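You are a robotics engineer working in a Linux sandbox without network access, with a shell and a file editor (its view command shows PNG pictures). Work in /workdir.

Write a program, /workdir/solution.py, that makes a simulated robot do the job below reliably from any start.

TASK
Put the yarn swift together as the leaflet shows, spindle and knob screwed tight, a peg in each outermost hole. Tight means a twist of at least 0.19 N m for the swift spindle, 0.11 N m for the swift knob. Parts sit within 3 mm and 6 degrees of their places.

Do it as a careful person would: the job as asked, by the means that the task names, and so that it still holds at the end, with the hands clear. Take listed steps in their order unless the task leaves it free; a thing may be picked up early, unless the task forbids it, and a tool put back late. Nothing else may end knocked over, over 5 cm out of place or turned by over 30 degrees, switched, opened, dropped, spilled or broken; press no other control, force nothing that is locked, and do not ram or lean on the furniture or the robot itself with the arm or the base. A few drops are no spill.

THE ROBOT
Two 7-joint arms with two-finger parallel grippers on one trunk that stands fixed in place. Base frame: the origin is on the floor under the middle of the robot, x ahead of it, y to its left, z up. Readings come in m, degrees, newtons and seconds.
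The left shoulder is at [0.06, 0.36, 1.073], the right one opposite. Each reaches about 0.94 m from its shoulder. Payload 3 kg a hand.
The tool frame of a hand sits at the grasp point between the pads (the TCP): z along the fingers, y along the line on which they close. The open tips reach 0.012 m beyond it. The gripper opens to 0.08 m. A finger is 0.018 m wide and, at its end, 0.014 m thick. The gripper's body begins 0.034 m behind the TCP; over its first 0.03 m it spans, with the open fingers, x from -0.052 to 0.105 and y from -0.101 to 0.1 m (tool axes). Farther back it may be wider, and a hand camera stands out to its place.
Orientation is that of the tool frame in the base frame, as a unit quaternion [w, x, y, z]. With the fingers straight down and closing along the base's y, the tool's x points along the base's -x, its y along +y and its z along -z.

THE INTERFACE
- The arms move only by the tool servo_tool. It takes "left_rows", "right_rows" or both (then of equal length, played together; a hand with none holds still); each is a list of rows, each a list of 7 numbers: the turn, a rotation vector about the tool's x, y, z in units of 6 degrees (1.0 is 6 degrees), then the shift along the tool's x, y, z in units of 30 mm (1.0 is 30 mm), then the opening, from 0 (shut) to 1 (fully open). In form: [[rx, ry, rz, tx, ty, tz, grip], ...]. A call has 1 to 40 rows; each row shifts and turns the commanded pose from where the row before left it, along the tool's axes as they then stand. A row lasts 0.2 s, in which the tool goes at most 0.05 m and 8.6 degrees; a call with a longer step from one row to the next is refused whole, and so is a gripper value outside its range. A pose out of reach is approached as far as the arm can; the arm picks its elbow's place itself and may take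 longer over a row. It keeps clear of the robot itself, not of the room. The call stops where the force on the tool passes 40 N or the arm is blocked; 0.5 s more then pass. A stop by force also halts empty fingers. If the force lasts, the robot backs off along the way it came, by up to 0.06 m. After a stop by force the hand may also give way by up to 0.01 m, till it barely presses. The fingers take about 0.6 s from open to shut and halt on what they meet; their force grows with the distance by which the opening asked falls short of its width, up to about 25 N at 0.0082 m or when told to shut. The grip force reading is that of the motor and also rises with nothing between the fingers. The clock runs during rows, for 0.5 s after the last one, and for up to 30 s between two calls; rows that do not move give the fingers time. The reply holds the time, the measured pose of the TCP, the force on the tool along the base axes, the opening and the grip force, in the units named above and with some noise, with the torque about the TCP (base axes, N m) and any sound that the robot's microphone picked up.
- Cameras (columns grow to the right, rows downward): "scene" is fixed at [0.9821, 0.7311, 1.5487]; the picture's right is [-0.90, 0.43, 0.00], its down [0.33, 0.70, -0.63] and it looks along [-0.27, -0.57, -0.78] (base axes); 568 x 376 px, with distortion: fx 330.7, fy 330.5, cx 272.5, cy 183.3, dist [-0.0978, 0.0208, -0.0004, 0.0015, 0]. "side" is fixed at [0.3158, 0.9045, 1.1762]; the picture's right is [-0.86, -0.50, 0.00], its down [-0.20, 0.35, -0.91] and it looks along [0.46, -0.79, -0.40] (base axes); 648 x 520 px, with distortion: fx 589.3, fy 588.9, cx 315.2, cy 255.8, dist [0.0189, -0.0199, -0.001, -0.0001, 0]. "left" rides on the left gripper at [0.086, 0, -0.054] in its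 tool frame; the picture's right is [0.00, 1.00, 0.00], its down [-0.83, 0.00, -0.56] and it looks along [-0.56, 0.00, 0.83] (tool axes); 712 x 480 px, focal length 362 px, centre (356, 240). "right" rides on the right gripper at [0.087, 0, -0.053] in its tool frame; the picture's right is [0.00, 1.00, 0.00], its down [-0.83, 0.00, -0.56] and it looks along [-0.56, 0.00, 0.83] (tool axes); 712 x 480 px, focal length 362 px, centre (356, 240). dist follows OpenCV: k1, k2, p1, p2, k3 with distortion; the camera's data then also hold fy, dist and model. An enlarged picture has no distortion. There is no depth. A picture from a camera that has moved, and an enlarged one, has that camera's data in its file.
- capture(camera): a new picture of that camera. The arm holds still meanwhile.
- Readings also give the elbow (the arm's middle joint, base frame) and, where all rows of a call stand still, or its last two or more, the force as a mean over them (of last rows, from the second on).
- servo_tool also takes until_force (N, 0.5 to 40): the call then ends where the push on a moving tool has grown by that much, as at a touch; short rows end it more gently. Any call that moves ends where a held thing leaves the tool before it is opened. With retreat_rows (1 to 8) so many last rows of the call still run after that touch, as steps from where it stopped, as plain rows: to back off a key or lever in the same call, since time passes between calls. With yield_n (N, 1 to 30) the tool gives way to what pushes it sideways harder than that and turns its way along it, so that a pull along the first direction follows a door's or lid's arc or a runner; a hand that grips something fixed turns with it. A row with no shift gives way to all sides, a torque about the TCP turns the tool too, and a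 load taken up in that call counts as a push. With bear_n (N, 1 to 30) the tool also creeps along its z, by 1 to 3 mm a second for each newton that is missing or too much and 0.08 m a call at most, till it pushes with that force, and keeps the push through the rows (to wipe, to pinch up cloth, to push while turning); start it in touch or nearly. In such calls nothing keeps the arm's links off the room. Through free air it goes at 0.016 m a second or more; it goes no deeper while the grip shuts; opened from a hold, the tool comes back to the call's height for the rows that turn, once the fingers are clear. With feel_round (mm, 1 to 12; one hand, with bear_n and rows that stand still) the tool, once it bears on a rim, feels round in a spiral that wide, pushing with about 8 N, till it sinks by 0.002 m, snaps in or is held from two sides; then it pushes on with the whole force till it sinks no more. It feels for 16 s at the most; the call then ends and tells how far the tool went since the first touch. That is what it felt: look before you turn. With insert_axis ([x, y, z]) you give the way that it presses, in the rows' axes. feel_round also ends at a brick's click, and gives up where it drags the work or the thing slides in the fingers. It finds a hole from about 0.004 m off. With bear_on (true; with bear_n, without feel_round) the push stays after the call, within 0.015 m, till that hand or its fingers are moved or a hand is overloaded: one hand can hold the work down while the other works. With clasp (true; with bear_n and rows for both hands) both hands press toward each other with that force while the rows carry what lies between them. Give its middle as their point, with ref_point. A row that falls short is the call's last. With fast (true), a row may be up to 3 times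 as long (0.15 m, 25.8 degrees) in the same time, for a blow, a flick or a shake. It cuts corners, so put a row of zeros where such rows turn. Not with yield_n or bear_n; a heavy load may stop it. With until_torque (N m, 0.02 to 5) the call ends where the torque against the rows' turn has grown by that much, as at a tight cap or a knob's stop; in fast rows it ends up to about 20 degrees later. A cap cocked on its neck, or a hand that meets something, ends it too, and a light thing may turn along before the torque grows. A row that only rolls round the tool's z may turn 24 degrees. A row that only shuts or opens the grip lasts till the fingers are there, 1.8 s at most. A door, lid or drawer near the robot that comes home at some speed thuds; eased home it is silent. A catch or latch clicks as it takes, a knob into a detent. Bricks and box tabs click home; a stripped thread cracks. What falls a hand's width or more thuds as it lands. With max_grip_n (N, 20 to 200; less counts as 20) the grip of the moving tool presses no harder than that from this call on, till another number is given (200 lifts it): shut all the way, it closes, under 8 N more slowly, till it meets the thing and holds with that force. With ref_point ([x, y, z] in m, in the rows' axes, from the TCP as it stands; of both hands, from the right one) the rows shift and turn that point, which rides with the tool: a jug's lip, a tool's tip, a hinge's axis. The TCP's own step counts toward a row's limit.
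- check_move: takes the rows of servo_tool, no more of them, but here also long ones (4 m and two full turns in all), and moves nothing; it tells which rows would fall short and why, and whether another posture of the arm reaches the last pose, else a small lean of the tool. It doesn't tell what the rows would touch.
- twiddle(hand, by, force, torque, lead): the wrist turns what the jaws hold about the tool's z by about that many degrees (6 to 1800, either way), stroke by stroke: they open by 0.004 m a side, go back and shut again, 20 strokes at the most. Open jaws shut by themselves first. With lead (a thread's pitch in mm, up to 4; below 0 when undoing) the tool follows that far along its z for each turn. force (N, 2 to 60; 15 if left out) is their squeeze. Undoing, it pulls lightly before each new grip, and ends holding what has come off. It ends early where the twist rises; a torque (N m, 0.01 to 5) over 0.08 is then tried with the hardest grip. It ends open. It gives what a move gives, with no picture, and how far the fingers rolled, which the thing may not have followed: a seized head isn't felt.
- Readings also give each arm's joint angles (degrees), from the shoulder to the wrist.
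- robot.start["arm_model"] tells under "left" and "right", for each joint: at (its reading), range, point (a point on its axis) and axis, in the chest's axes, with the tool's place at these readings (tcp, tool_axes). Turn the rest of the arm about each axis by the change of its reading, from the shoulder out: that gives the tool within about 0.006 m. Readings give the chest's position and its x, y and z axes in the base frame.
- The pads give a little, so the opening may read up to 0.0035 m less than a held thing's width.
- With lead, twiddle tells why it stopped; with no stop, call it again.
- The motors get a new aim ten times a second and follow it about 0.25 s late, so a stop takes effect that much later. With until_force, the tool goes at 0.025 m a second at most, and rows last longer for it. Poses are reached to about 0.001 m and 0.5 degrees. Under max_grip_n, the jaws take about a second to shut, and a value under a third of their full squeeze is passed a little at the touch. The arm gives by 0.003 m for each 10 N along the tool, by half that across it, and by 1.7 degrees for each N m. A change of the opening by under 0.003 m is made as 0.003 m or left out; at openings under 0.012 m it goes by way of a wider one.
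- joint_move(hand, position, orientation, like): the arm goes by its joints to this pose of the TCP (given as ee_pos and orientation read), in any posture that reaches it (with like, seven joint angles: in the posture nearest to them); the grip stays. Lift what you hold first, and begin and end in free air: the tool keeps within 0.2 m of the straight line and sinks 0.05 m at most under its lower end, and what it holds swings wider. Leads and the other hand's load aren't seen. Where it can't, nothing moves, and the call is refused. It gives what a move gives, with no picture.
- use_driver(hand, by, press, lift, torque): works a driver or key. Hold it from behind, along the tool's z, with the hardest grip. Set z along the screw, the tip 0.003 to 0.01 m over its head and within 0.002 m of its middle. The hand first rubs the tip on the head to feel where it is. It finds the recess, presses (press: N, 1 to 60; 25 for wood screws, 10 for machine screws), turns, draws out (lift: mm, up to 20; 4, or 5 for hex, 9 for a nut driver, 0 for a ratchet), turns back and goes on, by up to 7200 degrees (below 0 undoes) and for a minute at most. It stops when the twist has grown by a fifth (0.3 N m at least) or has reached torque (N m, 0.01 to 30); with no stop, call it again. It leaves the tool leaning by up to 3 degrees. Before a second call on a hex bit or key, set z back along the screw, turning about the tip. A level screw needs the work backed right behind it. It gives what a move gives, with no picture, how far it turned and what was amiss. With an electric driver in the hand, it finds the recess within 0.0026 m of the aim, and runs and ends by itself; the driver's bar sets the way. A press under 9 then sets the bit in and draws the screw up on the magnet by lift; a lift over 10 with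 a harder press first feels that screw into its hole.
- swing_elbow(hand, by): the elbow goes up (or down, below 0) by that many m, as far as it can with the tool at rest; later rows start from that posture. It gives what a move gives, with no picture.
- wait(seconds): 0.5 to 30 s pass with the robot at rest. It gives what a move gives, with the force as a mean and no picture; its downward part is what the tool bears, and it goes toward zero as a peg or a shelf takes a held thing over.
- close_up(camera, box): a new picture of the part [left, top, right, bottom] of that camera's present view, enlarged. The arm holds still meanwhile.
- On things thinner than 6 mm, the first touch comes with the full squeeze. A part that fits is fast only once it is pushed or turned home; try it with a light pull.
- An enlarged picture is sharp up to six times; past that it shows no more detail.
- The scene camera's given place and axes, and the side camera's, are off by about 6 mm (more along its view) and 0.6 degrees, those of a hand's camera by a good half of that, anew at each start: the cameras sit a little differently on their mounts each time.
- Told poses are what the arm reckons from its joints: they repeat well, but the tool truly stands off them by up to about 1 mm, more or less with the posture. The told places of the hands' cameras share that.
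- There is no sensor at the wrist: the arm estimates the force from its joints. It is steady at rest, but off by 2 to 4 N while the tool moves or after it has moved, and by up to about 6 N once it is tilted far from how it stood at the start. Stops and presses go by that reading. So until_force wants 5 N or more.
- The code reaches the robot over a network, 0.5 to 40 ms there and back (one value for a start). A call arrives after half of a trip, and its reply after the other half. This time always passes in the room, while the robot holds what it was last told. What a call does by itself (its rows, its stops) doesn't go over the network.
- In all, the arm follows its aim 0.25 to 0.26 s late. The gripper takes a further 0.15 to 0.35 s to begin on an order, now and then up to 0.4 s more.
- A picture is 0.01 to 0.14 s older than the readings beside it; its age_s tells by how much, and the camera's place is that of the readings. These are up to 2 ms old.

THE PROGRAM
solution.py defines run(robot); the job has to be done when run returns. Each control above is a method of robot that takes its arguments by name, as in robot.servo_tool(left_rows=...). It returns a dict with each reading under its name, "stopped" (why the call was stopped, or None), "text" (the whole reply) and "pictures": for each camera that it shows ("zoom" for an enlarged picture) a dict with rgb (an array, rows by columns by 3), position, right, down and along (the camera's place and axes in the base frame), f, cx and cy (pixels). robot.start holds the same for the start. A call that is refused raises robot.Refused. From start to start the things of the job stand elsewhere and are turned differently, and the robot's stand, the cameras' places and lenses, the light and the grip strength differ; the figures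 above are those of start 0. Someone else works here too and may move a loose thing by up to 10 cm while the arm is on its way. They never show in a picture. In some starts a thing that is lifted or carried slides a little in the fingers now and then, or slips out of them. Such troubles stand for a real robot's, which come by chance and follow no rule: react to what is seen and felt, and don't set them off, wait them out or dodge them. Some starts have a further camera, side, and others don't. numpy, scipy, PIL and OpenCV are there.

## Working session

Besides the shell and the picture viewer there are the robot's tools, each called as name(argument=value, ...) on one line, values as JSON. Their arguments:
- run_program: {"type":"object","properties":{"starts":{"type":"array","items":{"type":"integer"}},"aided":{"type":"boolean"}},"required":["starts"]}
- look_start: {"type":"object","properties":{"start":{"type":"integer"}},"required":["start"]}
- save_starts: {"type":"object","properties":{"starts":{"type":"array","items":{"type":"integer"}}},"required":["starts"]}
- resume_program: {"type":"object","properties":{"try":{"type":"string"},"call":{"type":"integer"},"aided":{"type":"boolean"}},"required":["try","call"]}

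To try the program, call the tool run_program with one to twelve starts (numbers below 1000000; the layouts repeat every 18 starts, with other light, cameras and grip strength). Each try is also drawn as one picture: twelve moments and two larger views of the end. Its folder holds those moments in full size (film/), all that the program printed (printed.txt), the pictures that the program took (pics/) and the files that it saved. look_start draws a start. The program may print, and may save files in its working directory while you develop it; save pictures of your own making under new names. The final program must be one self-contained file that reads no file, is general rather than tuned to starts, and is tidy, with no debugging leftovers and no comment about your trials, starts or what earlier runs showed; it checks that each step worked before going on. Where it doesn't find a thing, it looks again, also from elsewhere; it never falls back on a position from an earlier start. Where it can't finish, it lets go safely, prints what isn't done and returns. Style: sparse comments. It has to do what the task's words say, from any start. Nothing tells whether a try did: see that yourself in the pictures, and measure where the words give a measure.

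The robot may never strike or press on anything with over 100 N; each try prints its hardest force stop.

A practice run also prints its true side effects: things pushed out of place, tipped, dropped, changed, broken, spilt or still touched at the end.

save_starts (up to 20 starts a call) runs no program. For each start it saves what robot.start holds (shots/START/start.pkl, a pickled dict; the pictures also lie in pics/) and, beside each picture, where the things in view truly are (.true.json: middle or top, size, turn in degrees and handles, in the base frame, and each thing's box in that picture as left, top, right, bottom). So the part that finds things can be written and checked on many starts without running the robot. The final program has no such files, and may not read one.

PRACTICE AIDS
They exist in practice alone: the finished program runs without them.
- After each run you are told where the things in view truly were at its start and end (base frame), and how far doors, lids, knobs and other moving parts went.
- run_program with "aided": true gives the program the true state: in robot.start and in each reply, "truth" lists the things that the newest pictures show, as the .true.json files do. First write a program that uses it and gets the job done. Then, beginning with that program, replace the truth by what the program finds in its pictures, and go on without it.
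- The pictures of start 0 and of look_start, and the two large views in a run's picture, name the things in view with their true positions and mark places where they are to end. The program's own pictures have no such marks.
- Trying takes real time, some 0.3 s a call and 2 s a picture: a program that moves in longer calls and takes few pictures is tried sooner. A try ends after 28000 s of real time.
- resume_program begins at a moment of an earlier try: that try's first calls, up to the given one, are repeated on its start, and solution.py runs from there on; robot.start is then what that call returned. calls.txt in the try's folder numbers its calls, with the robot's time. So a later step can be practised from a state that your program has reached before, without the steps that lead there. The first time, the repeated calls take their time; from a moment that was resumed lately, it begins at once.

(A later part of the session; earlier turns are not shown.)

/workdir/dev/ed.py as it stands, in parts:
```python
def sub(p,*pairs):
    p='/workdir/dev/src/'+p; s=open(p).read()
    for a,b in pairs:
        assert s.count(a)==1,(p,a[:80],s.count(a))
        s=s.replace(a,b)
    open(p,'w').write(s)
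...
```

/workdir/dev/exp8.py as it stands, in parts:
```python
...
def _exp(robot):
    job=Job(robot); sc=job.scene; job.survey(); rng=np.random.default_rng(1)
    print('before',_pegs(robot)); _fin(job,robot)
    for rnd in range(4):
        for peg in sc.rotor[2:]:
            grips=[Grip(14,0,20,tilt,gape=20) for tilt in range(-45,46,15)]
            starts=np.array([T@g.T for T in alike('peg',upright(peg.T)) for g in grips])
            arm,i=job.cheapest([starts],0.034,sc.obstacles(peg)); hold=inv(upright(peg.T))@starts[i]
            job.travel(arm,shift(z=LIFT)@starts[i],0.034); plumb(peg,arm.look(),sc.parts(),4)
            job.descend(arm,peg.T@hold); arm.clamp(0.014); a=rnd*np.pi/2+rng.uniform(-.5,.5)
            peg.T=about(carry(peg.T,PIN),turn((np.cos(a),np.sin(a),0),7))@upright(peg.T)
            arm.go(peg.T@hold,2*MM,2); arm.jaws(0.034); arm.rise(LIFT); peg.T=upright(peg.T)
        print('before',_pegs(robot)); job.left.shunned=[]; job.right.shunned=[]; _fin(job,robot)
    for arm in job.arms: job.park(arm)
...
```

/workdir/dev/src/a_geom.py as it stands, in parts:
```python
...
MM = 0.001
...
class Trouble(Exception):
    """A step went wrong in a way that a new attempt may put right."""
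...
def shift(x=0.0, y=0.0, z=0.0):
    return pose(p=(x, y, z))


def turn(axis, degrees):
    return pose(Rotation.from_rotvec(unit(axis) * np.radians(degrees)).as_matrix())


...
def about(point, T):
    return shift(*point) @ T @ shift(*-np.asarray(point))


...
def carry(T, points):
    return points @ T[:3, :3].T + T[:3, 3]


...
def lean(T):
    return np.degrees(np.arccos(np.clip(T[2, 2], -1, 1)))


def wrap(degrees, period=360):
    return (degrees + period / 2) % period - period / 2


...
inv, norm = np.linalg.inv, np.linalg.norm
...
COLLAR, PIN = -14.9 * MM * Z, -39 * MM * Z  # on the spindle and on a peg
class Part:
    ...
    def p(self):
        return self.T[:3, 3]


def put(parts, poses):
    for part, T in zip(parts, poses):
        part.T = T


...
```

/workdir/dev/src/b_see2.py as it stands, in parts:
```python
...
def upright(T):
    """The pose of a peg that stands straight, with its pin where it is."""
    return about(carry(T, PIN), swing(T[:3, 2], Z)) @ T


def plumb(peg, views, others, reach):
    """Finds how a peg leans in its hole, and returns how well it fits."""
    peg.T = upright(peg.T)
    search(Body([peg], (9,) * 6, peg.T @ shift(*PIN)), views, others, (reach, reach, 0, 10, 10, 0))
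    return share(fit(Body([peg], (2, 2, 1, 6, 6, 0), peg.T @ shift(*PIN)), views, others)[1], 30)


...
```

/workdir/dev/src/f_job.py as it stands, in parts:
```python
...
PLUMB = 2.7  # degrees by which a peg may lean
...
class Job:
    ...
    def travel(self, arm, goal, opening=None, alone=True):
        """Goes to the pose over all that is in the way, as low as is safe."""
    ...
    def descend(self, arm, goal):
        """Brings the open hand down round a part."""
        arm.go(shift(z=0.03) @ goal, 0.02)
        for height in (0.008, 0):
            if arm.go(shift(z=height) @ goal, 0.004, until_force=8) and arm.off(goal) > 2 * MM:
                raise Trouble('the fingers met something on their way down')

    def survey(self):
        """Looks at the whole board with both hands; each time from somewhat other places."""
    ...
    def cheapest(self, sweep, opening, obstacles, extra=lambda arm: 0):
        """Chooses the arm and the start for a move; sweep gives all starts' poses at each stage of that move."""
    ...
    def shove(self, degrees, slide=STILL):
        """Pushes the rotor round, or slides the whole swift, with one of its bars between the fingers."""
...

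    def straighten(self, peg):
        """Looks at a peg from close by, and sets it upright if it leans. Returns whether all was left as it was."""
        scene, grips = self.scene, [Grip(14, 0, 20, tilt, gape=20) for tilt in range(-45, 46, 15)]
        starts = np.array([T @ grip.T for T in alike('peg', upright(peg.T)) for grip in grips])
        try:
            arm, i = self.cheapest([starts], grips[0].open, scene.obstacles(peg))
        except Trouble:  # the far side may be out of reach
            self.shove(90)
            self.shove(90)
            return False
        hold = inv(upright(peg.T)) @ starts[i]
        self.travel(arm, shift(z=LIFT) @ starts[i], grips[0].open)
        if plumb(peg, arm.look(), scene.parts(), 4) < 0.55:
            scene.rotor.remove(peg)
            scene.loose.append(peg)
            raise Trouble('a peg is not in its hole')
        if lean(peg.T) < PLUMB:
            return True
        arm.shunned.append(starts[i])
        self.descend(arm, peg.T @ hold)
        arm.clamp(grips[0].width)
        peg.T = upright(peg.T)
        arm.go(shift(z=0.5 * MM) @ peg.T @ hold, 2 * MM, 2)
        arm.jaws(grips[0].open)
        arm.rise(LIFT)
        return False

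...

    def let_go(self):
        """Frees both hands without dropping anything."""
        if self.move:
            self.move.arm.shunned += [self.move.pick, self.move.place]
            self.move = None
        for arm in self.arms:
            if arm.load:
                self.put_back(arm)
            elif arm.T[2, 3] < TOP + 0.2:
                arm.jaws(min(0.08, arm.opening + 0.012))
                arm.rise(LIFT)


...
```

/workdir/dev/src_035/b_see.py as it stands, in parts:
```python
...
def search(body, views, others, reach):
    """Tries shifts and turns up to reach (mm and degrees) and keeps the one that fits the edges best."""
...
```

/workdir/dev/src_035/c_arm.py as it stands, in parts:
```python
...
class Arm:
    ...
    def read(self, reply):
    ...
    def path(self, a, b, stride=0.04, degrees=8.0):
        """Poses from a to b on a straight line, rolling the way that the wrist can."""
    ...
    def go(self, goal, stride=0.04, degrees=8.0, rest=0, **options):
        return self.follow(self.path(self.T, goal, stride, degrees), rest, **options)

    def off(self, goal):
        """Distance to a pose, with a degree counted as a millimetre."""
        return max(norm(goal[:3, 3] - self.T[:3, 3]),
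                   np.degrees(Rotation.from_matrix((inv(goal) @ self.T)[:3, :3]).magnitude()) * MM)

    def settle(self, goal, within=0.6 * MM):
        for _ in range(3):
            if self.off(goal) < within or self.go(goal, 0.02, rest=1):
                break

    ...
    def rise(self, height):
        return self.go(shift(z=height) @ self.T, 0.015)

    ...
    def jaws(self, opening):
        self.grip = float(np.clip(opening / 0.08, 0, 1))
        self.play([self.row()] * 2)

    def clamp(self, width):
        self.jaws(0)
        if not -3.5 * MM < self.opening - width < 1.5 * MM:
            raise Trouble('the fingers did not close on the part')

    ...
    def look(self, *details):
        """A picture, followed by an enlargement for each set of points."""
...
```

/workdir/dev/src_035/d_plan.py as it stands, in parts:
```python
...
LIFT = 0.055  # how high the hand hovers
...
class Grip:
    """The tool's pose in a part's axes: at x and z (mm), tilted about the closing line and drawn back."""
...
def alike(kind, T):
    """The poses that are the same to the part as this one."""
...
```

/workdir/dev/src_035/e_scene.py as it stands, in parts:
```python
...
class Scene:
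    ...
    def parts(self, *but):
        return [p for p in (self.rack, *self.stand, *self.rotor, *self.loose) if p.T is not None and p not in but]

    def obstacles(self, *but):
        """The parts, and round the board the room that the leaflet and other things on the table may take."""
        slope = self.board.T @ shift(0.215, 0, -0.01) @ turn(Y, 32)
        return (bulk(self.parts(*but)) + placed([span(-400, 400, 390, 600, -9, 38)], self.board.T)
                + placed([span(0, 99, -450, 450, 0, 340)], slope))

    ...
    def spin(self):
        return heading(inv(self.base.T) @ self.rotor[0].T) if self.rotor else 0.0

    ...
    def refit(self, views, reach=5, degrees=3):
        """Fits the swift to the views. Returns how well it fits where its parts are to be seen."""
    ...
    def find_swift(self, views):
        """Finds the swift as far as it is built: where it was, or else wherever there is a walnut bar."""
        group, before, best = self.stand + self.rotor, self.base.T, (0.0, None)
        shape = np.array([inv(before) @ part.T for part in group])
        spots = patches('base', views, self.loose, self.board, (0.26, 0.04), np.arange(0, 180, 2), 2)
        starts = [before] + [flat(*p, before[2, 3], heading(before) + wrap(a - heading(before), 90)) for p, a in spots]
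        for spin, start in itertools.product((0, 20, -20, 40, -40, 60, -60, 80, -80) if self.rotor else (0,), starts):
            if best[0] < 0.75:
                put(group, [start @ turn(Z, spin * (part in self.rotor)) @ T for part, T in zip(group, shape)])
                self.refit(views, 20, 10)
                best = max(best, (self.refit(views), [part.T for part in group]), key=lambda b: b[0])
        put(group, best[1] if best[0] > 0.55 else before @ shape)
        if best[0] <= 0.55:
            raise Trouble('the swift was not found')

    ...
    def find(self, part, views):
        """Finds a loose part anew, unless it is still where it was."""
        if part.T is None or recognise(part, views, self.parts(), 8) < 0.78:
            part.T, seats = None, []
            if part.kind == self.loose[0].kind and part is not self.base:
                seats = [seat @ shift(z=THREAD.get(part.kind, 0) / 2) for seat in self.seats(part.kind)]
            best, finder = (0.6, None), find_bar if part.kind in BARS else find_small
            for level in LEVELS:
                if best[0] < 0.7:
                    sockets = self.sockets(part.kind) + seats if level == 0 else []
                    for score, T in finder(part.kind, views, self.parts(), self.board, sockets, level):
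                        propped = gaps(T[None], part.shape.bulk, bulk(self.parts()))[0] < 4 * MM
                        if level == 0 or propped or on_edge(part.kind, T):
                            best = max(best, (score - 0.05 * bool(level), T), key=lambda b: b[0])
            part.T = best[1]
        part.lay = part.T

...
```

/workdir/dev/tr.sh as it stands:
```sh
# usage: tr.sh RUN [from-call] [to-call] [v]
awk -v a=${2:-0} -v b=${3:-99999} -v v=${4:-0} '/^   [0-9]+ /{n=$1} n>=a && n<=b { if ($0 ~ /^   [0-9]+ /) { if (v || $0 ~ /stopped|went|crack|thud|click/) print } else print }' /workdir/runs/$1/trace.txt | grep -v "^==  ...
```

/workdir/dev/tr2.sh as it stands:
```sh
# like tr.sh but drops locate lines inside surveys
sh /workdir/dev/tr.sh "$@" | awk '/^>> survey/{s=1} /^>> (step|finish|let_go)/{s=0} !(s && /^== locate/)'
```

```bash
cd /workdir; python3 - <<'E'
exec(open('/workdir/dev/ed.py').read())
s=open('dev/src/f_job.py').read()
a=s.index("    def straighten(self, peg):"); b=s.index("    def let_go(self):")
s=s[:a]+'''    def straighten(self, peg, seen):
        """Looks at a peg from close by, and sets it upright if it leans. Returns whether all was left as it was."""
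        scene, grips = self.scene, [Grip(14, 0, 20, tilt, gape=20) for tilt in range(-45, 46, 15)]
        for looked in (False, True):
            starts = np.array([T @ grip.T for T in alike('peg', upright(seen.T)) for grip in grips])
            holds = inv(upright(seen.T)) @ starts
            try:
                arm, i = self.cheapest([starts, seen.T @ holds], grips[0].open, scene.obstacles(peg))
            except Trouble:  # the far side may be out of reach
                self.shove(90)
                self.shove(90)
                return False
            if not looked or arm.off(shift(z=LIFT) @ starts[i]) > 0.012:
                self.travel(arm, shift(z=LIFT) @ starts[i], grips[0].open)
                seen.T = peg.T
                if plumb(seen, arm.look(), scene.parts(peg), 4) < 0.55:
                    scene.rotor.remove(peg)
                    scene.loose.append(peg)
                    raise Trouble('a peg is not in its hole')
            if lean(seen.T) < PLUMB:
                return True
        arm.shunned.append(starts[i])
        self.descend(arm, seen.T @ holds[i])
        arm.clamp(grips[0].width)
        goal = shift(z=0.5 * MM) @ upright(seen.T) @ holds[i]
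        arm.go(goal, 2 * MM, 2)
        arm.settle(goal)
        arm.jaws(grips[0].open)
        arm.rise(LIFT)
        return False

    def finish(self):
        """Turns the rotor in line with the feet, as the leaflet shows it, and sees that all pegs stand upright."""
        scene = self.scene
        if norm(scene.home - scene.base.p[:2]) > 0.03:
            self.shove(0, scene.home - scene.base.p[:2])
        for _ in range(4):
            if abs(wrap(scene.spin(), 180)) > 2:
                self.shove(-wrap(scene.spin(), 180))
        for _ in range(6):
            views, untouched = self.survey(), True
            if abs(wrap(scene.spin(), 180)) > 4:
                raise Trouble('the rotor is not in line with the feet')
            for peg in scene.rotor[2:]:
                seen = Part('peg', peg.T)
                if plumb(seen, views, scene.parts(peg), 2) < 0.7 or lean(seen.T) > PLUMB:
                    untouched &= self.straighten(peg, seen)
            if untouched:
                return
        raise Trouble('a peg does not stay upright')

'''+s[b:]
open('dev/src/f_job.py','w').write(s)
sub('b_see2.py',("    peg.T = upright(peg.T)\n    search(","    search("))
sub('e_scene.py',("""            if best[0] < 0.75:
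                put(group, [start""","""            if best[0] < 0.7:
                put(group, [start"""),
("""                best = max(best, (self.refit(views), [part.T for part in group]), key=lambda b: b[0])
        put(group, best[1] if best[0] > 0.55 else before @ shape)
        if best[0] <= 0.55:""","""                best = max(best, (self.refit(views) - abs(spin) / 1000, [p.T for p in group]), key=lambda b: b[0])
        put(group, best[1] if best[0] > 0.55 else before @ shape)
        if best[0] <= 0.55:"""))
s=open('dev/exp8.py').read()
s=s.replace("""            arm,i=job.cheapest([starts],0.034,sc.obstacles(peg)); hold=inv(upright(peg.T))@starts[i]
""","""            a=rnd*np.pi/2+rng.uniform(-.5,.5); tip=about(carry(peg.T,PIN),turn((np.cos(a),np.sin(a),0),8))
            arm,i=job.cheapest([starts,tip@starts],0.034,sc.obstacles(peg)); hold=inv(upright(peg.T))@starts[i]; real=peg; peg=Part('peg',peg.T)
""").replace("sc.parts(),4","sc.parts(real),4").replace("; a=rnd*np.pi/2+rng.uniform(-.5,.5)\n            peg.T=about(carry(peg.T,PIN),turn((np.cos(a),np.sin(a),0),7))","\n            peg.T=about(carry(peg.T,PIN),turn((np.cos(a),np.sin(a),0),8))")
open('dev/exp8.py','w').write(s)
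E
cat dev/exp8.py; sh dev/build.sh dev/pre.py dev/exp8.py; awk 'length>120' dev/src/*.py
```

```text
def _pegs(robot):
    r=robot.capture(camera='scene')
    return [t['tilt'] for t in sorted((t for t in r['truth'] if t['name']=='yarn peg'), key=lambda t: np.arctan2(t['centre'][1]-0.17,t['centre'][0]-0.75))]
def _fin(job,robot):
    t0=_R.t
    for _ in range(3):
        try: job.finish(); break
        except Trouble as e: print('trouble',e); job.let_go(); job.survey()
    print('after',_pegs(robot),f'{_R.t-t0:.0f}s spin{job.scene.spin():.1f}',len(job.scene.loose))
def _exp(robot):
    job=Job(robot); sc=job.scene; job.survey(); rng=np.random.default_rng(1)
    print('before',_pegs(robot)); _fin(job,robot)
    for rnd in range(4):
        for peg in sc.rotor[2:]:
            grips=[Grip(14,0,20,tilt,gape=20) for tilt in range(-45,46,15)]
            starts=np.array([T@g.T for T in alike('peg',upright(peg.T)) for g in grips])
            a=rnd*np.pi/2+rng.uniform(-.5,.5); tip=about(carry(peg.T,PIN),turn((np.cos(a),np.sin(a),0),8))
            arm,i=job.cheapest([starts,tip@starts],0.034,sc.obstacles(peg)); hold=inv(upright(peg.T))@starts[i]; real=peg; peg=Part('peg',peg.T)
            job.travel(arm,shift(z=LIFT)@starts[i],0.034); plumb(peg,arm.look(),sc.parts(real),4)
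            job.descend(arm,peg.T@hold); arm.clamp(0.014)
            peg.T=about(carry(peg.T,PIN),turn((np.cos(a),np.sin(a),0),8))@upright(peg.T)
            arm.go(peg.T@hold,2*MM,2); arm.jaws(0.034); arm.rise(LIFT); peg.T=upright(peg.T)
        print('before',_pegs(robot)); job.left.shunned=[]; job.right.shunned=[]; _fin(job,robot)
    for arm in job.arms: job.park(arm)
_run=_exp
```

resume_program(try="034_start48", call=683, aided=true)

```text
start 48: the program ran to its end; ended at 1892 s after 492 calls; force stops 0; side effects: none; picture: runs/039_start48/film.png
truly, at the start (base frame, m): cross foot middle [0.828, -0.003, 0.74], turned 88.0 degrees; spacer ring middle [0.626, 0.22, 0.739], turned -93.0 degrees; lower arm middle [0.755, 0.418, 0.738], turned 0.0 degrees; upper arm middle [0.755, 0.493, 0.738], turned 0.0 degrees; yarn peg middle [0.695, -0.162, 0.774], turned -90.0 degrees; yarn peg middle [0.755, -0.162, 0.774], turned -90.0 degrees; yarn peg middle [0.815, -0.162, 0.774], turned -90.0 degrees; yarn peg middle [0.875, -0.162, 0.774], turned -90.0 degrees; swift spindle middle [0.591, -0.143, 0.74], turned 31.0 degrees; swift knob middle [0.587, -0.069, 0.74], turned -89.0 degrees; swift base middle [0.755, 0.168, 0.74], turned -90.0 degrees; swift board middle [0.755, 0.168, 0.73], turned -90.0 degrees
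truly, at the end (base frame, m): cross foot middle [0.752, 0.172, 0.74], turned -1.0 degrees; spacer ring middle [0.751, 0.172, 0.775], turned 79.0 degrees; lower arm middle [0.752, 0.172, 0.794], turned 89.0 degrees; upper arm middle [0.752, 0.172, 0.794], turned 180.0 degrees; yarn peg middle [0.753, 0.332, 0.835], turned 90.0 degrees; yarn peg middle [0.912, 0.171, 0.834], turned 165.0 degrees; yarn peg middle [0.75, 0.012, 0.835], turned 75.0 degrees; yarn peg middle [0.592, 0.173, 0.836], turned -15.0 degrees; swift spindle middle [0.752, 0.172, 0.773], turned 31.0 degrees; swift knob middle [0.752, 0.172, 0.815], turned -34.0 degrees; napkin middle [0.854, 0.655, 0.739], its own corners [[0.776, 0.746, 0.725], [0.782, 0.582, 0.725], [0.928, 0.57, 0.736], [0.922, 0.715, 0.725]], 35% lying open; white bin middle [0.852, 0.655, 0.74], turned -90.0 degrees
truly, parts that move: shipping carton back bottom flap turns from 90 (shut) to 0 (open) degrees: 0 at the start, 0 to 0 on the way, 0 at the end; shipping carton right bottom flap turns from 90 (shut) to 0 (open) degrees: -0 at the start, -0 to -0 on the way, -0 at the end
before [0, 8, 0, 0]
after [0, 0, 0, 0] 83s spin-1.1 0
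before [6, 8, 0, 0]
after [0, 0, 0, 0] 102s spin0.1 0
before [6, 6, 0, 0]
after [0, 0, 0, 0] 101s spin0.5 0
before [6, 0, 0, 0]
after [0, 0, 0, 0] 81s spin0.3 0
before [6, 0, 0, 6]
after [0, 0, 0, 0] 102s spin1.0 0
calls 492 pics 83 sim 1891.7 real 1253 cpu 61
```

```bash
cd /workdir; grep -c "out of reach" runs/039_start48/trace.txt; sh dev/tr2.sh 039_start48 | grep "straighten\|plumb" | cut -c1-120 | head -40; cat dev/strokes.sh; sh dev/strokes.sh $(ls runs | grep ^035_)
```

```text
7
== plumb peg[759.8 332.7 835.5] h177.6 l0.5 err[-2.2 0.7 0.5] 2 -> 0.9423
== plumb peg[914.9 164.5 834.8] h-112.7 l8.0 err[-1.1 1.5 0.8] 2 -> 0.9892
>> straighten [39 t1162.8] peg[910.5 165.8 835. ] h-112.5 l0.0 err[-5.5 2.8 1. ] peg[914.9 164.5 834.8] h-112.7 l8.0 err
== plumb peg[916.1 161.5 832.8] h-112.8 l10.3 err[0.1 -1.5 -1.2] 4 -> 0.9803
== plumb peg[742.9 12.3 835.3] h157.0 l0.2 err[-2.1 0.3 0.3] 2 -> 0.982
== plumb peg[591.4 177.4 836.2] h66.4 l1.1 err[-1.6 -1.6 0.2] 2 -> 0.9234
== plumb peg[759. 332.3 835. ] h177.7 l0.1 err[-2. 0.3 0. ] 2 -> 0.9824
== plumb peg[911.7 166.6 834.9] h-112.3 l0.6 err[-1.3 0.6 0.9] 2 -> 0.9735
== plumb peg[744. 12.6 835.4] h157.2 l0.1 err[-1. 0.6 0.4] 2 -> 0.9877
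== plumb peg[591.4 178.9 835.7] h66.5 l1.0 err[-1.6 -0.1 -0.3] 2 -> 0.9484
== plumb peg[759.9 332. 834.6] h177.7 l0.5 err[-1.1 0. -0.4] 4 -> 0.9207
== plumb peg[912.1 166.8 834.6] h-112.3 l0.8 err[-0.9 -0.2 0.6] 4 -> 0.8825
== plumb peg[745.4 11.9 834.9] h157.2 l0.4 err[0.4 -0.1 -0.1] 4 -> 0.9356
== plumb peg[592.9 176.7 835.2] h66.5 l0.5 err[-0.1 -0.3 -0.8] 4 -> 0.9454
== plumb peg[757. 332.7 835.5] h178.6 l0.4 err[-1. -0.3 0.5] 2 -> 0.9507
== plumb peg[910.6 168.8 835. ] h-111.4 l0.0 err[-5.4 2.8 1. ] 2 -> 0
>> straighten [134 t1320.0] peg[910.6 168.8 835. ] h-111.4 l0.0 err[-5.4 2.8 1. ] peg[910.6 168.8 835. ] h-111.4 l0.0 er
== plumb peg[915.8 165.4 832.9] h-111.5 l9.3 err[-0.2 -0.6 -1.1] 4 -> 0.9302
== plumb peg[915.9 164.8 832.9] h-111.7 l11.0 err[-0.1 -1.2 -1.1] 4 -> 0.9586
== plumb peg[747.1 17.3 835.2] h158.2 l5.7 err[-1.9 0.3 0.2] 2 -> 0.9527
>> straighten [151 t1349.3] peg[746.3 13.2 835. ] h158.1 l0.0 err[-2.7 -3.8 0. ] peg[747.1 17.3 835.2] h158.2 l5.7 err[-
== plumb peg[747.9 16.4 834.2] h158.1 l5.4 err[-1.1 -0.6 -0.8] 4 -> 0.9687
== plumb peg[591.1 175.6 836.4] h67.4 l0.6 err[-0.9 0.6 0.4] 2 -> 0.9397
== plumb peg[754.7 332.8 835.2] h179.0 l0.7 err[-1.3 -0.2 0.2] 2 -> 0.9454
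== plumb peg[911. 170.1 834.9] h-111.1 l0.4 err[-1. 0.1 0.9] 2 -> 0.9877
== plumb peg[747.1 13.1 835.5] h158.5 l0.3 err[-0.9 1.1 0.5] 2 -> 0.963
== plumb peg[590.5 175.3 836.3] h67.8 l0.6 err[-1.5 0.3 0.3] 2 -> 0.8686
== plumb peg[755.7 332.5 834.3] h179.0 l0.1 err[-0.3 -0.5 -0.7] 4 -> 0.9658
== plumb peg[912.9 169.9 833. ] h-111.1 l1.1 err[0.9 -0.1 -1. ] 4 -> 0.9551
== plumb peg[748.4 11.9 834.5] h158.5 l0.2 err[0.4 -0.1 -0.5] 4 -> 0.9791
== plumb peg[592.1 175.4 834.7] h67.8 l0.5 err[0.1 -0.6 -1.3] 4 -> 0.9499
== plumb peg[753.6 333.1 835.3] h179.5 l0.6 err[-1.4 1.1 0.3] 2 -> 0.8956
== plumb peg[910.6 171.2 835. ] h-110.6 l0.0 err[1.6 1.2 1. ] 2 -> 0
>> straighten [243 t1488.8] peg[910.6 171.2 835. ] h-110.6 l0.0 err[1.6 1.2 1. ] peg[910.6 171.2 835. ] h-110.6 l0.0 err
== plumb peg[907.9 169.7 833.5] h-110.5 l6.0 err[-1.1 -0.3 -0.5] 4 -> 0.9702
== plumb peg[744.5 13.4 835.2] h158.8 l5.9 err[-0.5 1.4 0.2] 2 -> 0.9225
>> straighten [255 t1511.4] peg[748.6 13.2 835. ] h158.9 l0.0 err[3.6 1.2 0. ] peg[744.5 13.4 835.2] h158.8 l5.9 err[-0.
== plumb peg[745.3 12.1 834.4] h158.8 l6.3 err[0.3 0.1 -0.6] 4 -> 0.9812
== plumb peg[591.4 174.7 836.5] h68.3 l0.3 err[-1.6 -0.3 0.5] 2 -> 0.9257
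== plumb peg[753.3 331.6 835.2] h179.3 l0.4 err[-1.7 -0.4 0.2] 2 -> 0.9422
for r in "$@"; do echo "== $r"; grep "^>> screw\|^>> tighten\|^== twist_on\|^== gauge.*\(spindle\|knob\)\|^>> step\|^== refit base" /workdir/runs/$r/trace.txt | sed -E 's/ +/ /g; s/\[ /[/g' | awk '/^>> screw/{s=1; printf "\nSCREW: "} /^>> tighten/{printf "\nTIGHTEN: "} /^>> step/{s=0} /^== refit base/{match($0,/ h[-0-9.]+/); b=substr($0,RSTART+2,RLENGTH-2)} s&&/twist_on/{match($0,/-> \([^)]*\)/); printf "%s ", substr($0,RSTART+3,RLENGTH-3)} s&&/gauge/{match($0,/ h[-0-9.]+/); h=substr($0,RSTART+2,RLENGTH-2); match($0,/-> [-0-9.e]+/); printf "[%.1f f%.0f b%.0f] ", substr($0,RSTART+3,RLENGTH-3)*1000,(h-b+720)%30,b}'; echo; done
== 035_start54

SCREW: (255 -0.08) [3.9 f21 b90] (238.9 0.11) [3.5 f24 b90] (255.2 -0.13) [2.6 f10 b89] (255 0) [1.7 f26 b89] (255 0.1) [1.1 f12 b88] (254.9 0.08) [0.4 f28 b88] (255.4 -0.02) [-0.0 f14 b87] (37.99 0.08) [-0.4 f13 b88] (19.54 0.09) [-0.1 f5 b88] 
TIGHTEN: [0.2 f6 b87] (44.75 0.16) [-0.3 f20 b86] [0.3 f20 b86] (44.75 0.01) [0.2 f19 b81] 
SCREW: (254.8 -0.12) [5.4 f13 b81] (255.1 -0.12) [4.6 f28 b81] (254.9 -0.21) [4.1 f14 b81] (255.2 0.08) [3.2 f28 b81] (255.2 -0.03) [2.7 f13 b81] (255.1 -0.1) [1.8 f29 b80] (254.7 0.01) [1.1 f14 b80] (255.2 -0.05) [0.4 f29 b80] (160.6 -0.24) [0.1 f22 b78] (19.52 0.16) [0.1 f20 b74] 
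== 035_start55

SCREW: (254.6 -0.1) [3.9 f22 b90] (254.8 -0.17) [3.3 f10 b90] (50.88 0.2) [3.0 f19 b90] (254.8 -0.15) [2.6 f6 b89] (174.5 0.25) [1.9 f13 b90] (122.2 0.12) [1.6 f13 b90] (19.53 0.03) [1.5 f24 b90] (254.9 0.07) [0.9 f10 b90] (195.1 0.11) [0.1 f25 b90] (19.79 0.17) [0.1 f5 b90] (254.7 -0.05) [-0.1 f5 b90] (19.96 -0.01) [0.0 f6 b90] 
TIGHTEN: [0.1 f6 b90] (44.96 -0.09) [0.2 f22 b90] [0.2 f22 b90] (44.77 0.2) [-0.0 f28 b86] [0.1 f29 b86] (44.94 0.11) [-0.0 f27 b85] 
SCREW: (255.1 0.05) [5.3 f20 b85] (67.02 0.17) [5.3 f13 b85] (255.1 0.11) [4.4 f28 b85] (254.9 0.12) [3.9 f13 b85] (254.5 -0.04) [3.0 f28 b85] (255 0.11) [2.5 f13 b85] (255 -0.06) [1.6 f28 b85] (254.9 -0.23) [1.0 f14 b85] (254.8 -0.16) [0.6 f28 b85] (59.81 -0.12) [0.2 f10 b85] (20.01 0.13) [0.2 f5 b85] (19.86 0.25) [0.2 f5 b85] 
== 035_start57

SCREW: (255.1 0) [4.0 f21 b90] (255.1 -0.07) [3.4 f7 b90] (255.3 0.02) [2.4 f21 b90] (255.3 -0.03) [1.9 f6 b90] (254.8 -0.03) [1.2 f21 b90] (254.9 0.03) [0.5 f6 b90] (255.1 0.06) [0.1 f24 b90] (255.1 -0.08) [-0.0 f0 b90] (20.28 0.09) [-0.1 f0 b89] 
TIGHTEN: [0.1 f0 b89] (44.88 0.28) [-0.2 f19 b89] [0.4 f19 b89] (44.57 0.34) [0.2 f17 b83] 
SCREW: (255.2 0.04) [5.4 f7 b83] (255 0) [4.6 f22 b83] (254.8 0) [4.0 f7 b83] (254.8 0.1) [3.2 f22 b83] (255.4 -0.18) [2.4 f7 b83] (254.8 -0.05) [1.8 f22 b83] (255.4 -0.02) [0.9 f6 b82] (255.1 -0.15) [0.4 f21 b82] (122.1 -0.04) [0.0 f25 b79] (19.54 0.36) [-0.1 f18 b76] 
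== 035_start58

SCREW: (255 -0.18) [3.7 f10 b90] (255 -0.02) [3.1 f24 b90] (168.6 0.1) [2.7 f6 b90] (54.24 0.17) [2.5 f12 b90] (255.2 0.13) [1.8 f27 b90] (121.8 0.15) [1.3 f26 b90] (20.05 0.23) [1.4 f6 b90] (254.9 0.08) [0.8 f21 b90] (255.4 -0.05) [-0.1 f6 b90] (255 -0.3) [-0.1 f19 b89] (29.52 -0.04) [-0.1 f19 b89] (19.92 0.23) [-0.3 f18 b89] 
TIGHTEN: [0.1 f18 b89] (44.32 0.26) [0.0 f5 b86] [0.0 f5 b86] (44.16 0.29) [-0.1 f4 b84] 
SCREW: (8.567 0.14) [6.1 f11 b84] (255 0.07) [5.2 f26 b84] (254.6 -0.04) [4.7 f11 b84] (255.4 -0.11) [3.8 f26 b84] (254.9 -0.2) [3.2 f11 b84] (255.3 0.03) [2.5 f26 b84] (255 0.03) [1.8 f11 b84] (215.5 0.04) [1.2 f5 b83] (19.66 -0.23) [1.1 f16 b83] (34.69 0.19) [1.1 f11 b83] (19.66 -0.09) [1.0 f21 b83] (187.2 0.16) [0.6 f14 b83] (19.77 0.07) [0.3 f24 b83] (89.12 0.12) [0.1 f24 b84] (19.67 0.23) [0.1 f5 b83] (7.843 0.04) [0.1 f27 b84] (19.51 0.04) [0.1 f20 b83] (19.37 0.31) [0.1 f19 b83] 
== 035_start60

SCREW: (255.3 0.07) [3.8 f11 b90] (254.9 0.02) [3.2 f26 b90] (255.1 -0.02) [2.6 f11 b90] (255.8 -0.05) [1.7 f27 b90] (254.8 0.11) [1.1 f14 b90] (255.3 -0.1) [0.4 f0 b90] (254.9 0.02) [-0.0 f16 b89] (255.3 -0.07) [0.0 f24 b88] (19.65 0.1) [-0.1 f24 b88] 
TIGHTEN: [0.1 f24 b88] (44.78 0.04) [0.2 f10 b88] [0.1 f10 b88] (44.44 0.38) [-0.1 f9 b84] 
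SCREW: (255 -0.05) [5.3 f16 b84] (255.1 0.07) [4.8 f1 b84] (255.2 -0.05) [4.0 f16 b84] (255.1 -0.04) [3.4 f1 b84] (254.9 0.04) [2.6 f16 b84] (255.1 -0.01) [1.9 f1 b84] (255.3 -0.07) [1.2 f16 b84] (255 0.02) [0.5 f0 b84] (120.4 -0.01) [-0.1 f2 b83] (19.28 0.02) [0.2 f28 b83] (19.81 0.18) [0.2 f28 b83] 
== 035_start62

SCREW: (255 -0.24) [4.0 f21 b90] (254.9 -0.11) [3.3 f7 b90] (254.7 0.16) [2.4 f24 b90] (68.37 0.02) [2.1 f16 b89] (255.1 -0.06) [1.5 f2 b89] (254.7 -0.12) [0.8 f18 b89] (255.4 -0.17) [0.1 f5 b89] (255.3 -0.15) [-0.2 f6 b88] (19.71 -0.1) [-0.0 f6 b88] 
TIGHTEN: [0.1 f6 b87] (44.95 0.22) [0.3 f20 b87] [0.0 f20 b87] (44.34 0.11) [0.1 f18 b82] 
SCREW: (255.1 -0.05) [5.6 f16 b82] (50.51 0.08) [5.1 f26 b82] (255 -0.16) [4.7 f11 b82] (254.8 -0.04) [3.7 f26 b82] (254.9 -0.03) [3.0 f11 b82] (29.12 0.2) [2.9 f12 b82] (74.92 0.16) [2.7 f27 b82] (255 -0.06) [2.0 f12 b82] (254.7 -0.03) [1.3 f28 b81] (254.8 0.12) [0.5 f13 b81] (221 0.05) [-0.0 f10 b80] (19.56 0.21) [0.0 f28 b78] (19.67 0.02) [-0.2 f28 b77] (19.83 0.3) [-0.4 f28 b77] 
== 035_start64

SCREW: (254.5 0.01) [3.8 f10 b90] (255 0) [3.3 f26 b90] (255.5 0.07) [2.6 f11 b90] (255.3 -0.16) [1.7 f26 b90] (255.3 0.12) [1.1 f12 b90] (255.1 0.09) [0.3 f28 b90] (255 -0.01) [-0.0 f14 b89] (191.9 -0.14) [-0.3 f20 b89] (19.92 -0.11) [-0.3 f20 b89] 
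TIGHTEN: [0.1 f20 b89] (44.46 -0.21) [0.0 f6 b86] [-0.0 f6 b86] (44.31 0.28) [0.3 f6 b82] 
SCREW: (255.3 -0.02) [5.3 f2 b82] (20.6 0.14) [5.3 f11 b82] (254.7 -0.07) [4.5 f26 b82] (255.5 0.08) [3.9 f11 b82] (255.2 0.04) [3.1 f26 b82] (255.1 0.05) [2.5 f11 b82] (255 -0.04) [1.7 f25 b82] (255.1 -0.01) [1.1 f10 b82] (254.9 0.08) [0.3 f25 b82] (80.48 -0.08) [0.3 f5 b82] (19.78 0.35) [0.1 f17 b82] (2.383 0.17) [0.2 f18 b82] (19.01 0.37) [-0.0 f12 b73] 
== 035_start67

SCREW: (254.9 -0.08) [4.1 f20 b90] (255.3 -0.2) [3.2 f6 b90] (255.2 -0.06) [2.6 f21 b90] (254.9 -0.04) [1.9 f6 b90] (254.9 -0.05) [1.3 f22 b90] (255.1 0.07) [0.4 f6 b90] (255 0) [-0.0 f23 b89] (254.7 0.12) [-0.1 f27 b89] (19.9 0.09) [-0.2 f27 b89] 
TIGHTEN: [0.0 f27 b89] (44.54 0.22) [0.0 f14 b82] [0.1 f14 b82] (44.39 0.46) [-0.1 f13 b79] 
SCREW: (255.4 -0.08) [5.4 f18 b79] (254.7 0.13) [4.6 f3 b79] (255.2 0.04) [4.0 f18 b79] (255.2 0.11) [3.2 f3 b79] (255.1 -0.07) [2.6 f18 b79] (255.2 -0.11) [1.8 f3 b79] (254.8 -0.02) [1.2 f18 b79] (255.2 0.1) [0.4 f3 b79] (113.5 -0.07) [0.2 f10 b79] (19.26 0.42) [0.1 f2 b71] 
== 035_start68

SCREW: (255.4 0.09) [4.0 f22 b90] (255.4 0.1) [3.5 f8 b90] (255.1 0.03) [2.6 f24 b90] (255.3 -0.05) [1.9 f9 b90] (255.1 0.03) [0.9 f25 b89] (255 -0.01) [0.3 f10 b89] (254.8 0.13) [-0.2 f28 b89] (255.2 0.07) [0.1 f2 b83] (19.82 -0.02) [-0.1 f2 b82] 
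TIGHTEN: [0.1 f2 b82] (44.43 0.16) [0.2 f16 b81] [0.1 f16 b81] (44.66 0.19) [-0.1 f15 b75] 
SCREW: (255.3 -0.06) [5.4 f29 b76] (255.2 -0.09) [4.6 f14 b76] (255 0.16) [3.8 f29 b75] (254.8 0.05) [3.3 f14 b75] (255.1 -0.08) [2.4 f29 b75] (255.1 -0.04) [1.8 f14 b75] (255.1 -0.07) [1.0 f29 b75] (254.8 0.01) [0.4 f14 b75] (120.7 0.03) [0.1 f15 b75] (19.31 0.31) [-0.0 f13 b75] 
== 035_start69

SCREW: (254.8 -0.13) [4.0 f20 b90] (254.8 -0.09) [3.2 f7 b90] (255.6 0.02) [2.4 f22 b90] (255.2 0.09) [1.8 f7 b89] (255.2 -0.06) [0.9 f22 b89] (63.87 0.11) [0.9 f19 b89] (20.02 0.04) [0.7 f29 b89] (254.8 -0.07) [0.1 f14 b90] (255.2 0.07) [-0.2 f29 b90] (254.8 0.06) [-0.2 f27 b83] (19.51 -0.05) [-0.2 f26 b83] 
TIGHTEN: [0.0 f26 b83] (44.53 0.16) [0.2 f15 b81] [0.1 f15 b80] (44.58 0.83) [0.0 f14 b73] 
SCREW: (255.2 -0.14) [5.4 f1 b73] (255.3 0.08) [4.7 f16 b73] (255.1 0.06) [3.9 f0 b73] (255.1 -0.13) [3.3 f15 b73] (31.65 0.11) [3.2 f14 b73] (255 0.04) [2.4 f28 b73] (255.2 0.01) [1.6 f14 b73] (255.1 -0.03) [1.0 f28 b73] (254.9 0.15) [0.4 f14 b73] (72.79 0.01) [0.1 f1 b73] (19.48 0.45) [0.0 f16 b73] (19.15 0.35) [0.0 f15 b73] 
== 035_start71

SCREW: (254.9 -0.01) [3.8 f10 b90] (254.9 -0.07) [3.3 f26 b90] (255.2 -0.04) [2.5 f11 b89] (255.3 -0.01) [1.7 f26 b89] (255.1 0.03) [1.1 f12 b89] (255.1 -0.05) [0.2 f29 b89] (254.9 -0.1) [0.0 f15 b89] (254.7 0) [0.1 f19 b88] (19.64 0.06) [-0.0 f19 b88] 
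TIGHTEN: [0.0 f19 b88] (44.81 0.04) [-0.1 f6 b87] [-0.1 f6 b87] (44.58 0.35) [-0.2 f5 b86] 
SCREW: (255.1 0.01) [5.3 f12 b85] (255.2 -0.01) [4.6 f27 b85] (255.1 0.06) [3.9 f12 b85] (254.8 0.01) [3.2 f27 b85] (255 0.03) [2.5 f12 b85] (255.4 -0.08) [1.8 f27 b85] (255.4 -0.03) [1.1 f11 b85] (255.2 -0.13) [0.3 f26 b85] (120.6 -0.12) [0.0 f26 b85] (19.41 0.2) [0.1 f24 b85] 
== 035_start74

SCREW: (254.8 -0.16) [3.9 f22 b90] (255 -0.08) [3.2 f8 b90] (255.2 0.15) [2.4 f23 b90] (255 -0.1) [1.7 f8 b90] (81.22 0.19) [1.3 f17 b90] (19.79 -0.04) [1.3 f27 b90] (255.1 -0.01) [0.7 f12 b90] (254.9 -0.07) [-0.1 f28 b90] (25.37 0.11) [-0.2 f3 b90] (19.96 0.04) [-0.2 f13 b90] (255.2 0.01) [-0.2 f2 b86] (19.66 0.07) [-0.3 f2 b86] 
TIGHTEN: [-0.1 f2 b86] (44.38 -0.06) [-0.0 f20 b85] [0.0 f20 b85] (44.98 0.11) [-0.1 f19 b82] 
SCREW: (255.3 0.07) [5.2 f12 b82] (254.9 0.03) [4.5 f27 b82] (254.9 -0.03) [3.9 f12 b82] (254.9 0.01) [3.1 f27 b82] (254.8 -0.2) [2.6 f12 b82] (255.2 -0.08) [1.7 f27 b82] (255 0.13) [1.1 f12 b82] (255.1 0.01) [0.3 f27 b82] (123 -0.05) [-0.0 f24 b82] (19.32 0.25) [0.1 f22 b81] 
```

```bash
cd /workdir; cat > dev/torques.py <<'E'
import sys,re,os
for run in sys.argv[1:]:
    L=open(f'{run}/trace.txt').read().split('\n'); o=[]; phase=None; res={}
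    for i,l in enumerate(L):
        if l.startswith('>> screw'): phase='knob' if 'knob' in l else 'shaft'
        if l.startswith('>> tighten'): phase='collar'
        if l.startswith('== twist_on'):
            g=lambda s: float(re.search(r'M\[([^]]*)\]',s).group(1).split(',')[2])
            b=[x for x in L[:i] if x.startswith('   ')][-1]; a=[x for x in L[i:] if x.startswith('   ')][0]
            res.setdefault(phase,[]).append(round(g(b)-g(a),2))
    print(os.path.basename(run),'shaft',res.get('shaft',[])[-2:],'collar',res.get('collar'),'knob',res.get('knob',[])[-3:])
E
python3 dev/torques.py runs/034_* runs/035_*; grep -l crack runs/0[23]*/trace.txt
```

```text
034_start20 shaft [-0.02, 0.0] collar [0.22, 0.18] knob [-0.19, 0.25, 0.17]
034_start39 shaft [-0.06, 0.03] collar [0.25, 0.11] knob [0.24, -0.03, 0.2]
034_start41 shaft [0.1, 0.1] collar [0.33, 0.39, 0.08, 0.19] knob [0.08, -0.08, 0.55]
034_start43 shaft [-0.02, 0.07] collar [0.02, 0.13] knob [0.12, 0.05, 0.13]
034_start45 shaft [0.02, 0.14] collar [0.25, 0.24] knob [0.11, 0.07, 0.18]
034_start47 shaft [-0.03, 0.09] collar [0.19, 0.13] knob [0.05, 0.01, -0.04]
034_start48 shaft [0.02, 0.03] collar [0.0, 0.1] knob [0.0, 0.13, 0.11]
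034_start52 shaft [-0.02, 0.03] collar [0.26, 0.55] knob [-0.11, 0.36, 0.48]
035_start54 shaft [0.04, 0.06] collar [0.17, 0.23] knob [0.07, -0.11, 0.19]
035_start55 shaft [-0.1, 0.08] collar [-0.01, 0.24, 0.09] knob [-0.02, 0.07, 0.15]
035_start57 shaft [-0.1, 0.04] collar [0.32, 0.35] knob [-0.17, -0.08, 0.35]
035_start58 shaft [0.08, 0.08] collar [0.24, 0.42] knob [-0.04, 0.21, 0.39]
035_start60 shaft [0.01, 0.04] collar [0.15, 0.25] knob [-0.09, 0.13, 0.22]
035_start62 shaft [0.04, 0.02] collar [0.17, 0.22] knob [0.24, 0.11, 0.14]
035_start64 shaft [-0.1, 0.0] collar [0.07, 0.12] knob [0.26, -0.01, 0.4]
035_start67 shaft [0.09, 0.03] collar [0.23, 0.3] knob [0.04, -0.06, 0.35]
035_start68 shaft [0.03, 0.06] collar [0.26, 0.31] knob [0.0, -0.07, 0.3]
035_start69 shaft [0.04, 0.11] collar [0.33, 0.29] knob [-0.06, 0.3, 0.34]
035_start71 shaft [0.07, 0.07] collar [0.04, 0.26] knob [-0.02, -0.06, 0.28]
035_start74 shaft [0.11, -0.08] collar [0.12, 0.17] knob [0.01, -0.03, 0.15]
```

```bash
cd /workdir; grep -n "^>> tighten\|^>> screw" runs/034_start48/trace.txt | cut -c1-80; N=$(grep "^>> tighten" runs/034_start48/trace.txt | sed -E 's/.*tighten \[([0-9]+).*/\1/'); echo $N; W=220 sh dev/tr.sh 034_start48 $N $((N+45)) 1
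```

```text
230:>> screw [129 t260.0]  left<spindle[753.4 168.9 777. ] h66.6 l0.1 err[-0.6 -
353:>> tighten [224 t429.9]  spindle[751.4 172.4 772.4] h-55.9 l0.1 err[-1.6  0.
586:>> screw [365 t607.7]  left<knob[751.3 171.8 820.4] h44.9 l0.2 err[-0.7 -0.2
224
 224 L4 p[752.1,172.0,838.3] F[0.2,1.4,-1.3] M[-0.06,-0.1,-0.09] w19.8/0.0 q[36,50,-26,84,25,52,76] t429.9 | 
>> tighten [224 t429.9] spindle[751.4 172.4 772.4] h-55.9 l0.1 err[-1.6 0.4 -0.6]
 225 L27 p[752.2,172.3,824.5] F[-0.6,3.1,-1.8] M[-0.22,0.04,0.13] w37.6/0.2 q[32,62,-14,60,-22,78,-54] t435.9 | 
 226 L1 p[751.9,172.4,824.0] F[-0.7,3.4,-1.6] M[-0.24,0.05,0.13] w37.6/0.0 q[32,62,-14,61,-22,78,-54] t436.7 | 
 227 capture camera=left pic#43
 228 close_u camera=left box=[263,291,441,411] pic#44
== refit base[751.9 172. 740. ] h89.2 l0.4 err[-1.1 -0. -0. ] spin0.0 5 3 -> 0.7333
== gauge left spindle[752.1 171.8 773.1] h-55.7 l0.4 err[-0.9 -0.2 0.1] -> 0.0001748
 229 L2 p[752.4,171.2,799.0] F[-1.2,1.8,0.0] M[-0.12,-0.13,-0.07] w37.6/0.1 q[31,66,-13,58,-22,78,-54] t438.5 | 
 230 L6 p[752.1,170.4,777.4] F[0.2,1.4,0.1] M[-0.1,0.0,0.07] w37.6/0.1 q[31,68,-13,56,-21,77,-53] t440.2 until_force=8 | 
 231 L3 p[752.7,170.7,769.0] F[0.0,1.6,1.3] M[-0.31,-0.03,0.05] w37.6/0.0 q[31,70,-13,55,-22,77,-53] t441.4 until_force=8 | 
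 232 L2 p[752.2,170.5,768.8] F[-0.8,1.4,1.2] M[-0.31,0.05,0.11] w25.3/23.3 q[31,70,-13,55,-22,77,-53] t442.7 | 
 233 L3 p[752.3,170.4,768.8] F[-5.2,3.8,11.6] M[-0.32,0.14,0.09] w25.3/23.1 q[31,70,-13,54,-22,77,-53] t443.9 | 
 234 L15 p[750.8,170.3,766.1] F[-1.6,0.9,2.6] M[0.2,-0.15,0.03] w25.3/23.3 q[35,54,-18,90,-44,34,-69] t447.4 | 
== twist_on left 45 3 0.005 -> (44.88 -0.06)
 235 L2 p[750.8,170.7,765.6] F[-0.1,-0.4,1.8] M[0.15,-0.09,0.03] w38.2/0.1 q[34,54,-17,90,-44,34,-69] t448.8 | 
 236 L4 p[750.5,170.7,818.5] F[-1.7,1.5,-2.5] M[0.06,-0.14,-0.15] w38.4/0.1 q[34,47,-16,93,-44,37,-72] t450.1 | 
 237 L1 p[750.8,170.6,818.9] F[-2.1,1.4,-2.4] M[0.07,-0.18,-0.17] w38.4/0.0 q[34,47,-16,93,-44,37,-72] t450.9 | 
 238 capture camera=left pic#45
 239 close_u camera=left box=[263,289,443,410] pic#46
== refit base[751.6 171.5 739.7] h89.2 l0.3 err[-0.4 -0.5 -0.3] spin0.0 5 10 -> 0.7472
== gauge left spindle[751.9 171.2 772.5] h-69.3 l0.4 err[-0.1 -0.8 -0.5] 10 -> -0.0001411
 240 L40 p[751.3,171.1,855.5] F[0.5,0.4,-0.7] M[0.12,-0.03,-0.21] w38.4/0.1 q[12,40,0,98,58,35,69] t460.4 | 
 241 L3 p[751.1,171.6,824.2] F[0.4,1.6,-0.5] M[0.05,-0.09,-0.2] w38.4/0.1 q[10,44,2,96,62,34,71] t461.6 | 
 242 L1 p[751.0,171.5,823.9] F[0.9,1.7,-0.4] M[0.05,-0.05,-0.23] w38.4/0.1 q[10,44,2,96,62,34,71] t462.3 | 
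 243 capture camera=left pic#47
 244 close_u camera=left box=[261,289,439,409] pic#48
== refit base[751.1 171.5 739.6] h89.1 l0.1 err[-0.9 -0.5 -0.4] spin0.0 5 3 -> 0.7618
== gauge left spindle[751.1 171.4 772.6] h-69.3 l0.1 err[-0.9 -0.6 -0.4] -> 0.0001411
 245 L2 p[750.5,172.8,799.1] F[0.1,-0.3,1.1] M[0.37,-0.16,-0.04] w38.4/0.1 q[10,47,3,95,63,34,69] t464.1 | 
 246 L6 p[750.4,172.2,776.4] F[1.0,0.5,3.0] M[0.36,-0.06,-0.12] w38.4/0.0 q[9,50,3,93,64,32,67] t465.8 until_force=8 | 
 247 L2 p[750.7,173.4,769.0] F[-0.7,1.3,1.1] M[0.24,-0.18,-0.07] w38.4/0.0 q[9,50,4,92,64,33,67] t466.8 until_force=8 | 
 248 L2 p[750.9,173.6,769.1] F[0.0,1.9,0.7] M[0.19,-0.31,-0.09] w25.3/22.9 q[9,50,4,92,64,33,67] t468.1 | 
 249 L3 p[750.9,173.6,769.1] F[-5.1,2.1,10.6] M[0.21,-0.18,0.04] w25.3/23.1 q[9,51,4,92,64,33,67] t469.2 | 
 250 L15 p[752.4,173.4,766.0] F[-4.0,0.2,7.7] M[0.14,-0.12,0.02] w25.3/23.2 q[6,63,1,66,38,69,53] t472.8 | 
== twist_on left 45 3 0.005 -> (44.76 -0.02)
 251 L2 p[752.4,173.4,765.9] F[-0.4,-0.8,0.8] M[0.17,-0.13,-0.08] w38.4/0.1 q[6,64,1,66,38,69,53] t474.4 | 
 252 L4 p[752.6,173.4,818.2] F[0.6,1.5,-1.3] M[0.0,-0.08,-0.2] w38.4/0.1 q[6,57,1,69,38,71,55] t475.7 | 
 253 L1 p[752.6,173.2,818.1] F[0.6,1.6,-1.1] M[0.0,-0.09,-0.19] w38.4/0.1 q[6,57,1,69,38,72,55] t476.4 | 
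 254 capture camera=left pic#49
 255 close_u camera=left box=[262,289,443,411] pic#50
== refit base[751.1 171.8 739.6] h89.0 l0.2 err[-0.9 -0.2 -0.4] spin0.0 5 10 -> 0.7477
== gauge left spindle[751.2 171.6 772.7] h-70.5 l0.2 err[-0.8 -0.4 -0.3] 10 -> 0.0002066
>> step [255 t476.4] 
== route ring[624.4 220.8 741.2] h0.0 l0.0 err[-1.6 0.8 2.2] -> left c4.5 grip[-0. 0. 7.] t0 roll-75 seat=True
>> fetch [255 t476.4] ring[624.4 220.8 741.2] h0.0 l0.0 err[-1.6 0.8 2.2] 
== route ring[624.4 220.8 741.2] h0.0 l0.0 err[-1.6 0.8 2.2] False -> left c4.5 grip[-0. 0. 7.] t0 roll-75 seat=True
 256 L26 p[624.5,220.3,804.4] F[-1.0,2.1,1.1] M[-0.13,-0.16,-0.06] w48.3/0.1 q[6,31,7,120,-8,30,-56] t483.4 | 
 257 L1 p[624.0,220.3,803.9] F[-0.3,2.5,1.7] M[-0.19,-0.08,-0.05] w48.3/0.0 q[6,31,7,120,-8,30,-56] t484.1 | 
 258 capture camera=left pic#51
== locate ring[625.4 219.5 738.7] h0.0 l0.0 err[-0.6 -0.5 -0.3] 0.91
== route ring[625.4 219.5 738.7] h0.0 l0.0 err[-0.6 -0.5 -0.3] False -> left c3.3 grip[-0. 0. 7.] t0 roll-75 seat=True
 259 L2 p[626.1,219.5,775.9] F[0.0,0.8,1.6] M[0.05,-0.01,-0.01] w48.3/0.1 q[6,35,7,118,-8,28,-56] t485.5 | 
 260 L6 p[625.5,219.7,753.7] F[0.3,1.4,1.3] M[-0.03,0.1,0.04] w48.3/0.0 q[7,38,6,117,-9,25,-55] t487.3 until_force=8 | 
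 261 L3 p[624.7,219.1,745.6] F[-0.4,0.6,-0.9] M[0.06,-0.05,0.01] w48.3/0.1 q[9,39,4,117,-8,24,-55] t488.4 until_force=8 | 
 262 L2 p[624.7,219.3,745.6] F[-0.5,0.4,-0.9] M[0.08,-0.06,0.0] w34.6/22.9 q[9,39,4,117,-8,24,-55] t490.5 | 
 263 L2 p[624.7,219.2,770.4] F[-1.7,2.5,-1.3] M[-0.14,-0.21,-0.01] w34.6/23.4 q[8,35,5,118,-8,27,-55] t491.4 | 
>> mate [263 t491.4] left<ring[624.7 219.3 763.5] h-74.8 l0.5 err[-0.3 -0.7 -0.5]> 
 264 L9 p[751.0,171.3,853.7] F[-2.0,1.7,-1.4] M[-0.21,-0.15,0.03] w34.6/23.4 q[10,44,7,85,-6,50,-56] t493.8 | 
 265 L1 p[751.0,171.6,853.7] F[-2.0,1.7,-1.5] M[-0.21,-0.15,0.03] w34.6/22.7 q[10,44,7,85,-6,50,-56] t494.5 | 
 266 capture camera=left pic#52
 267 close_u camera=left box=[141,186,560,468] pic#53
== refit_load left<ring[750.8 172.3 846.8] h-74.8 l0.3 err[-0.2 -0.7 -1.2]> -> 0.9396 held[0.7 0. -0.1][0.4 0.2 -0. ]
== refit base[751.4 171.9 739.9] h89.0 l0.3 err[-0.6 -0.1 -0.1] spin0.0 5 3 -> 0.8485
 268 L1 p[752.8,171.4,844.1] F[-1.2,0.6,-0.5] M[-0.04,-0.1,-0.01] w34.6/23.1 q[10,46,7,85,-6,50,-56] t496.0 | 
 269 L2 p[751.2,170.9,835.9] F[-0.1,0.6,1.3] M[0.03,0.01,-0.01] w34.6/23.1 q[10,46,7,85,-6,50,-57] t497.0 | 
```

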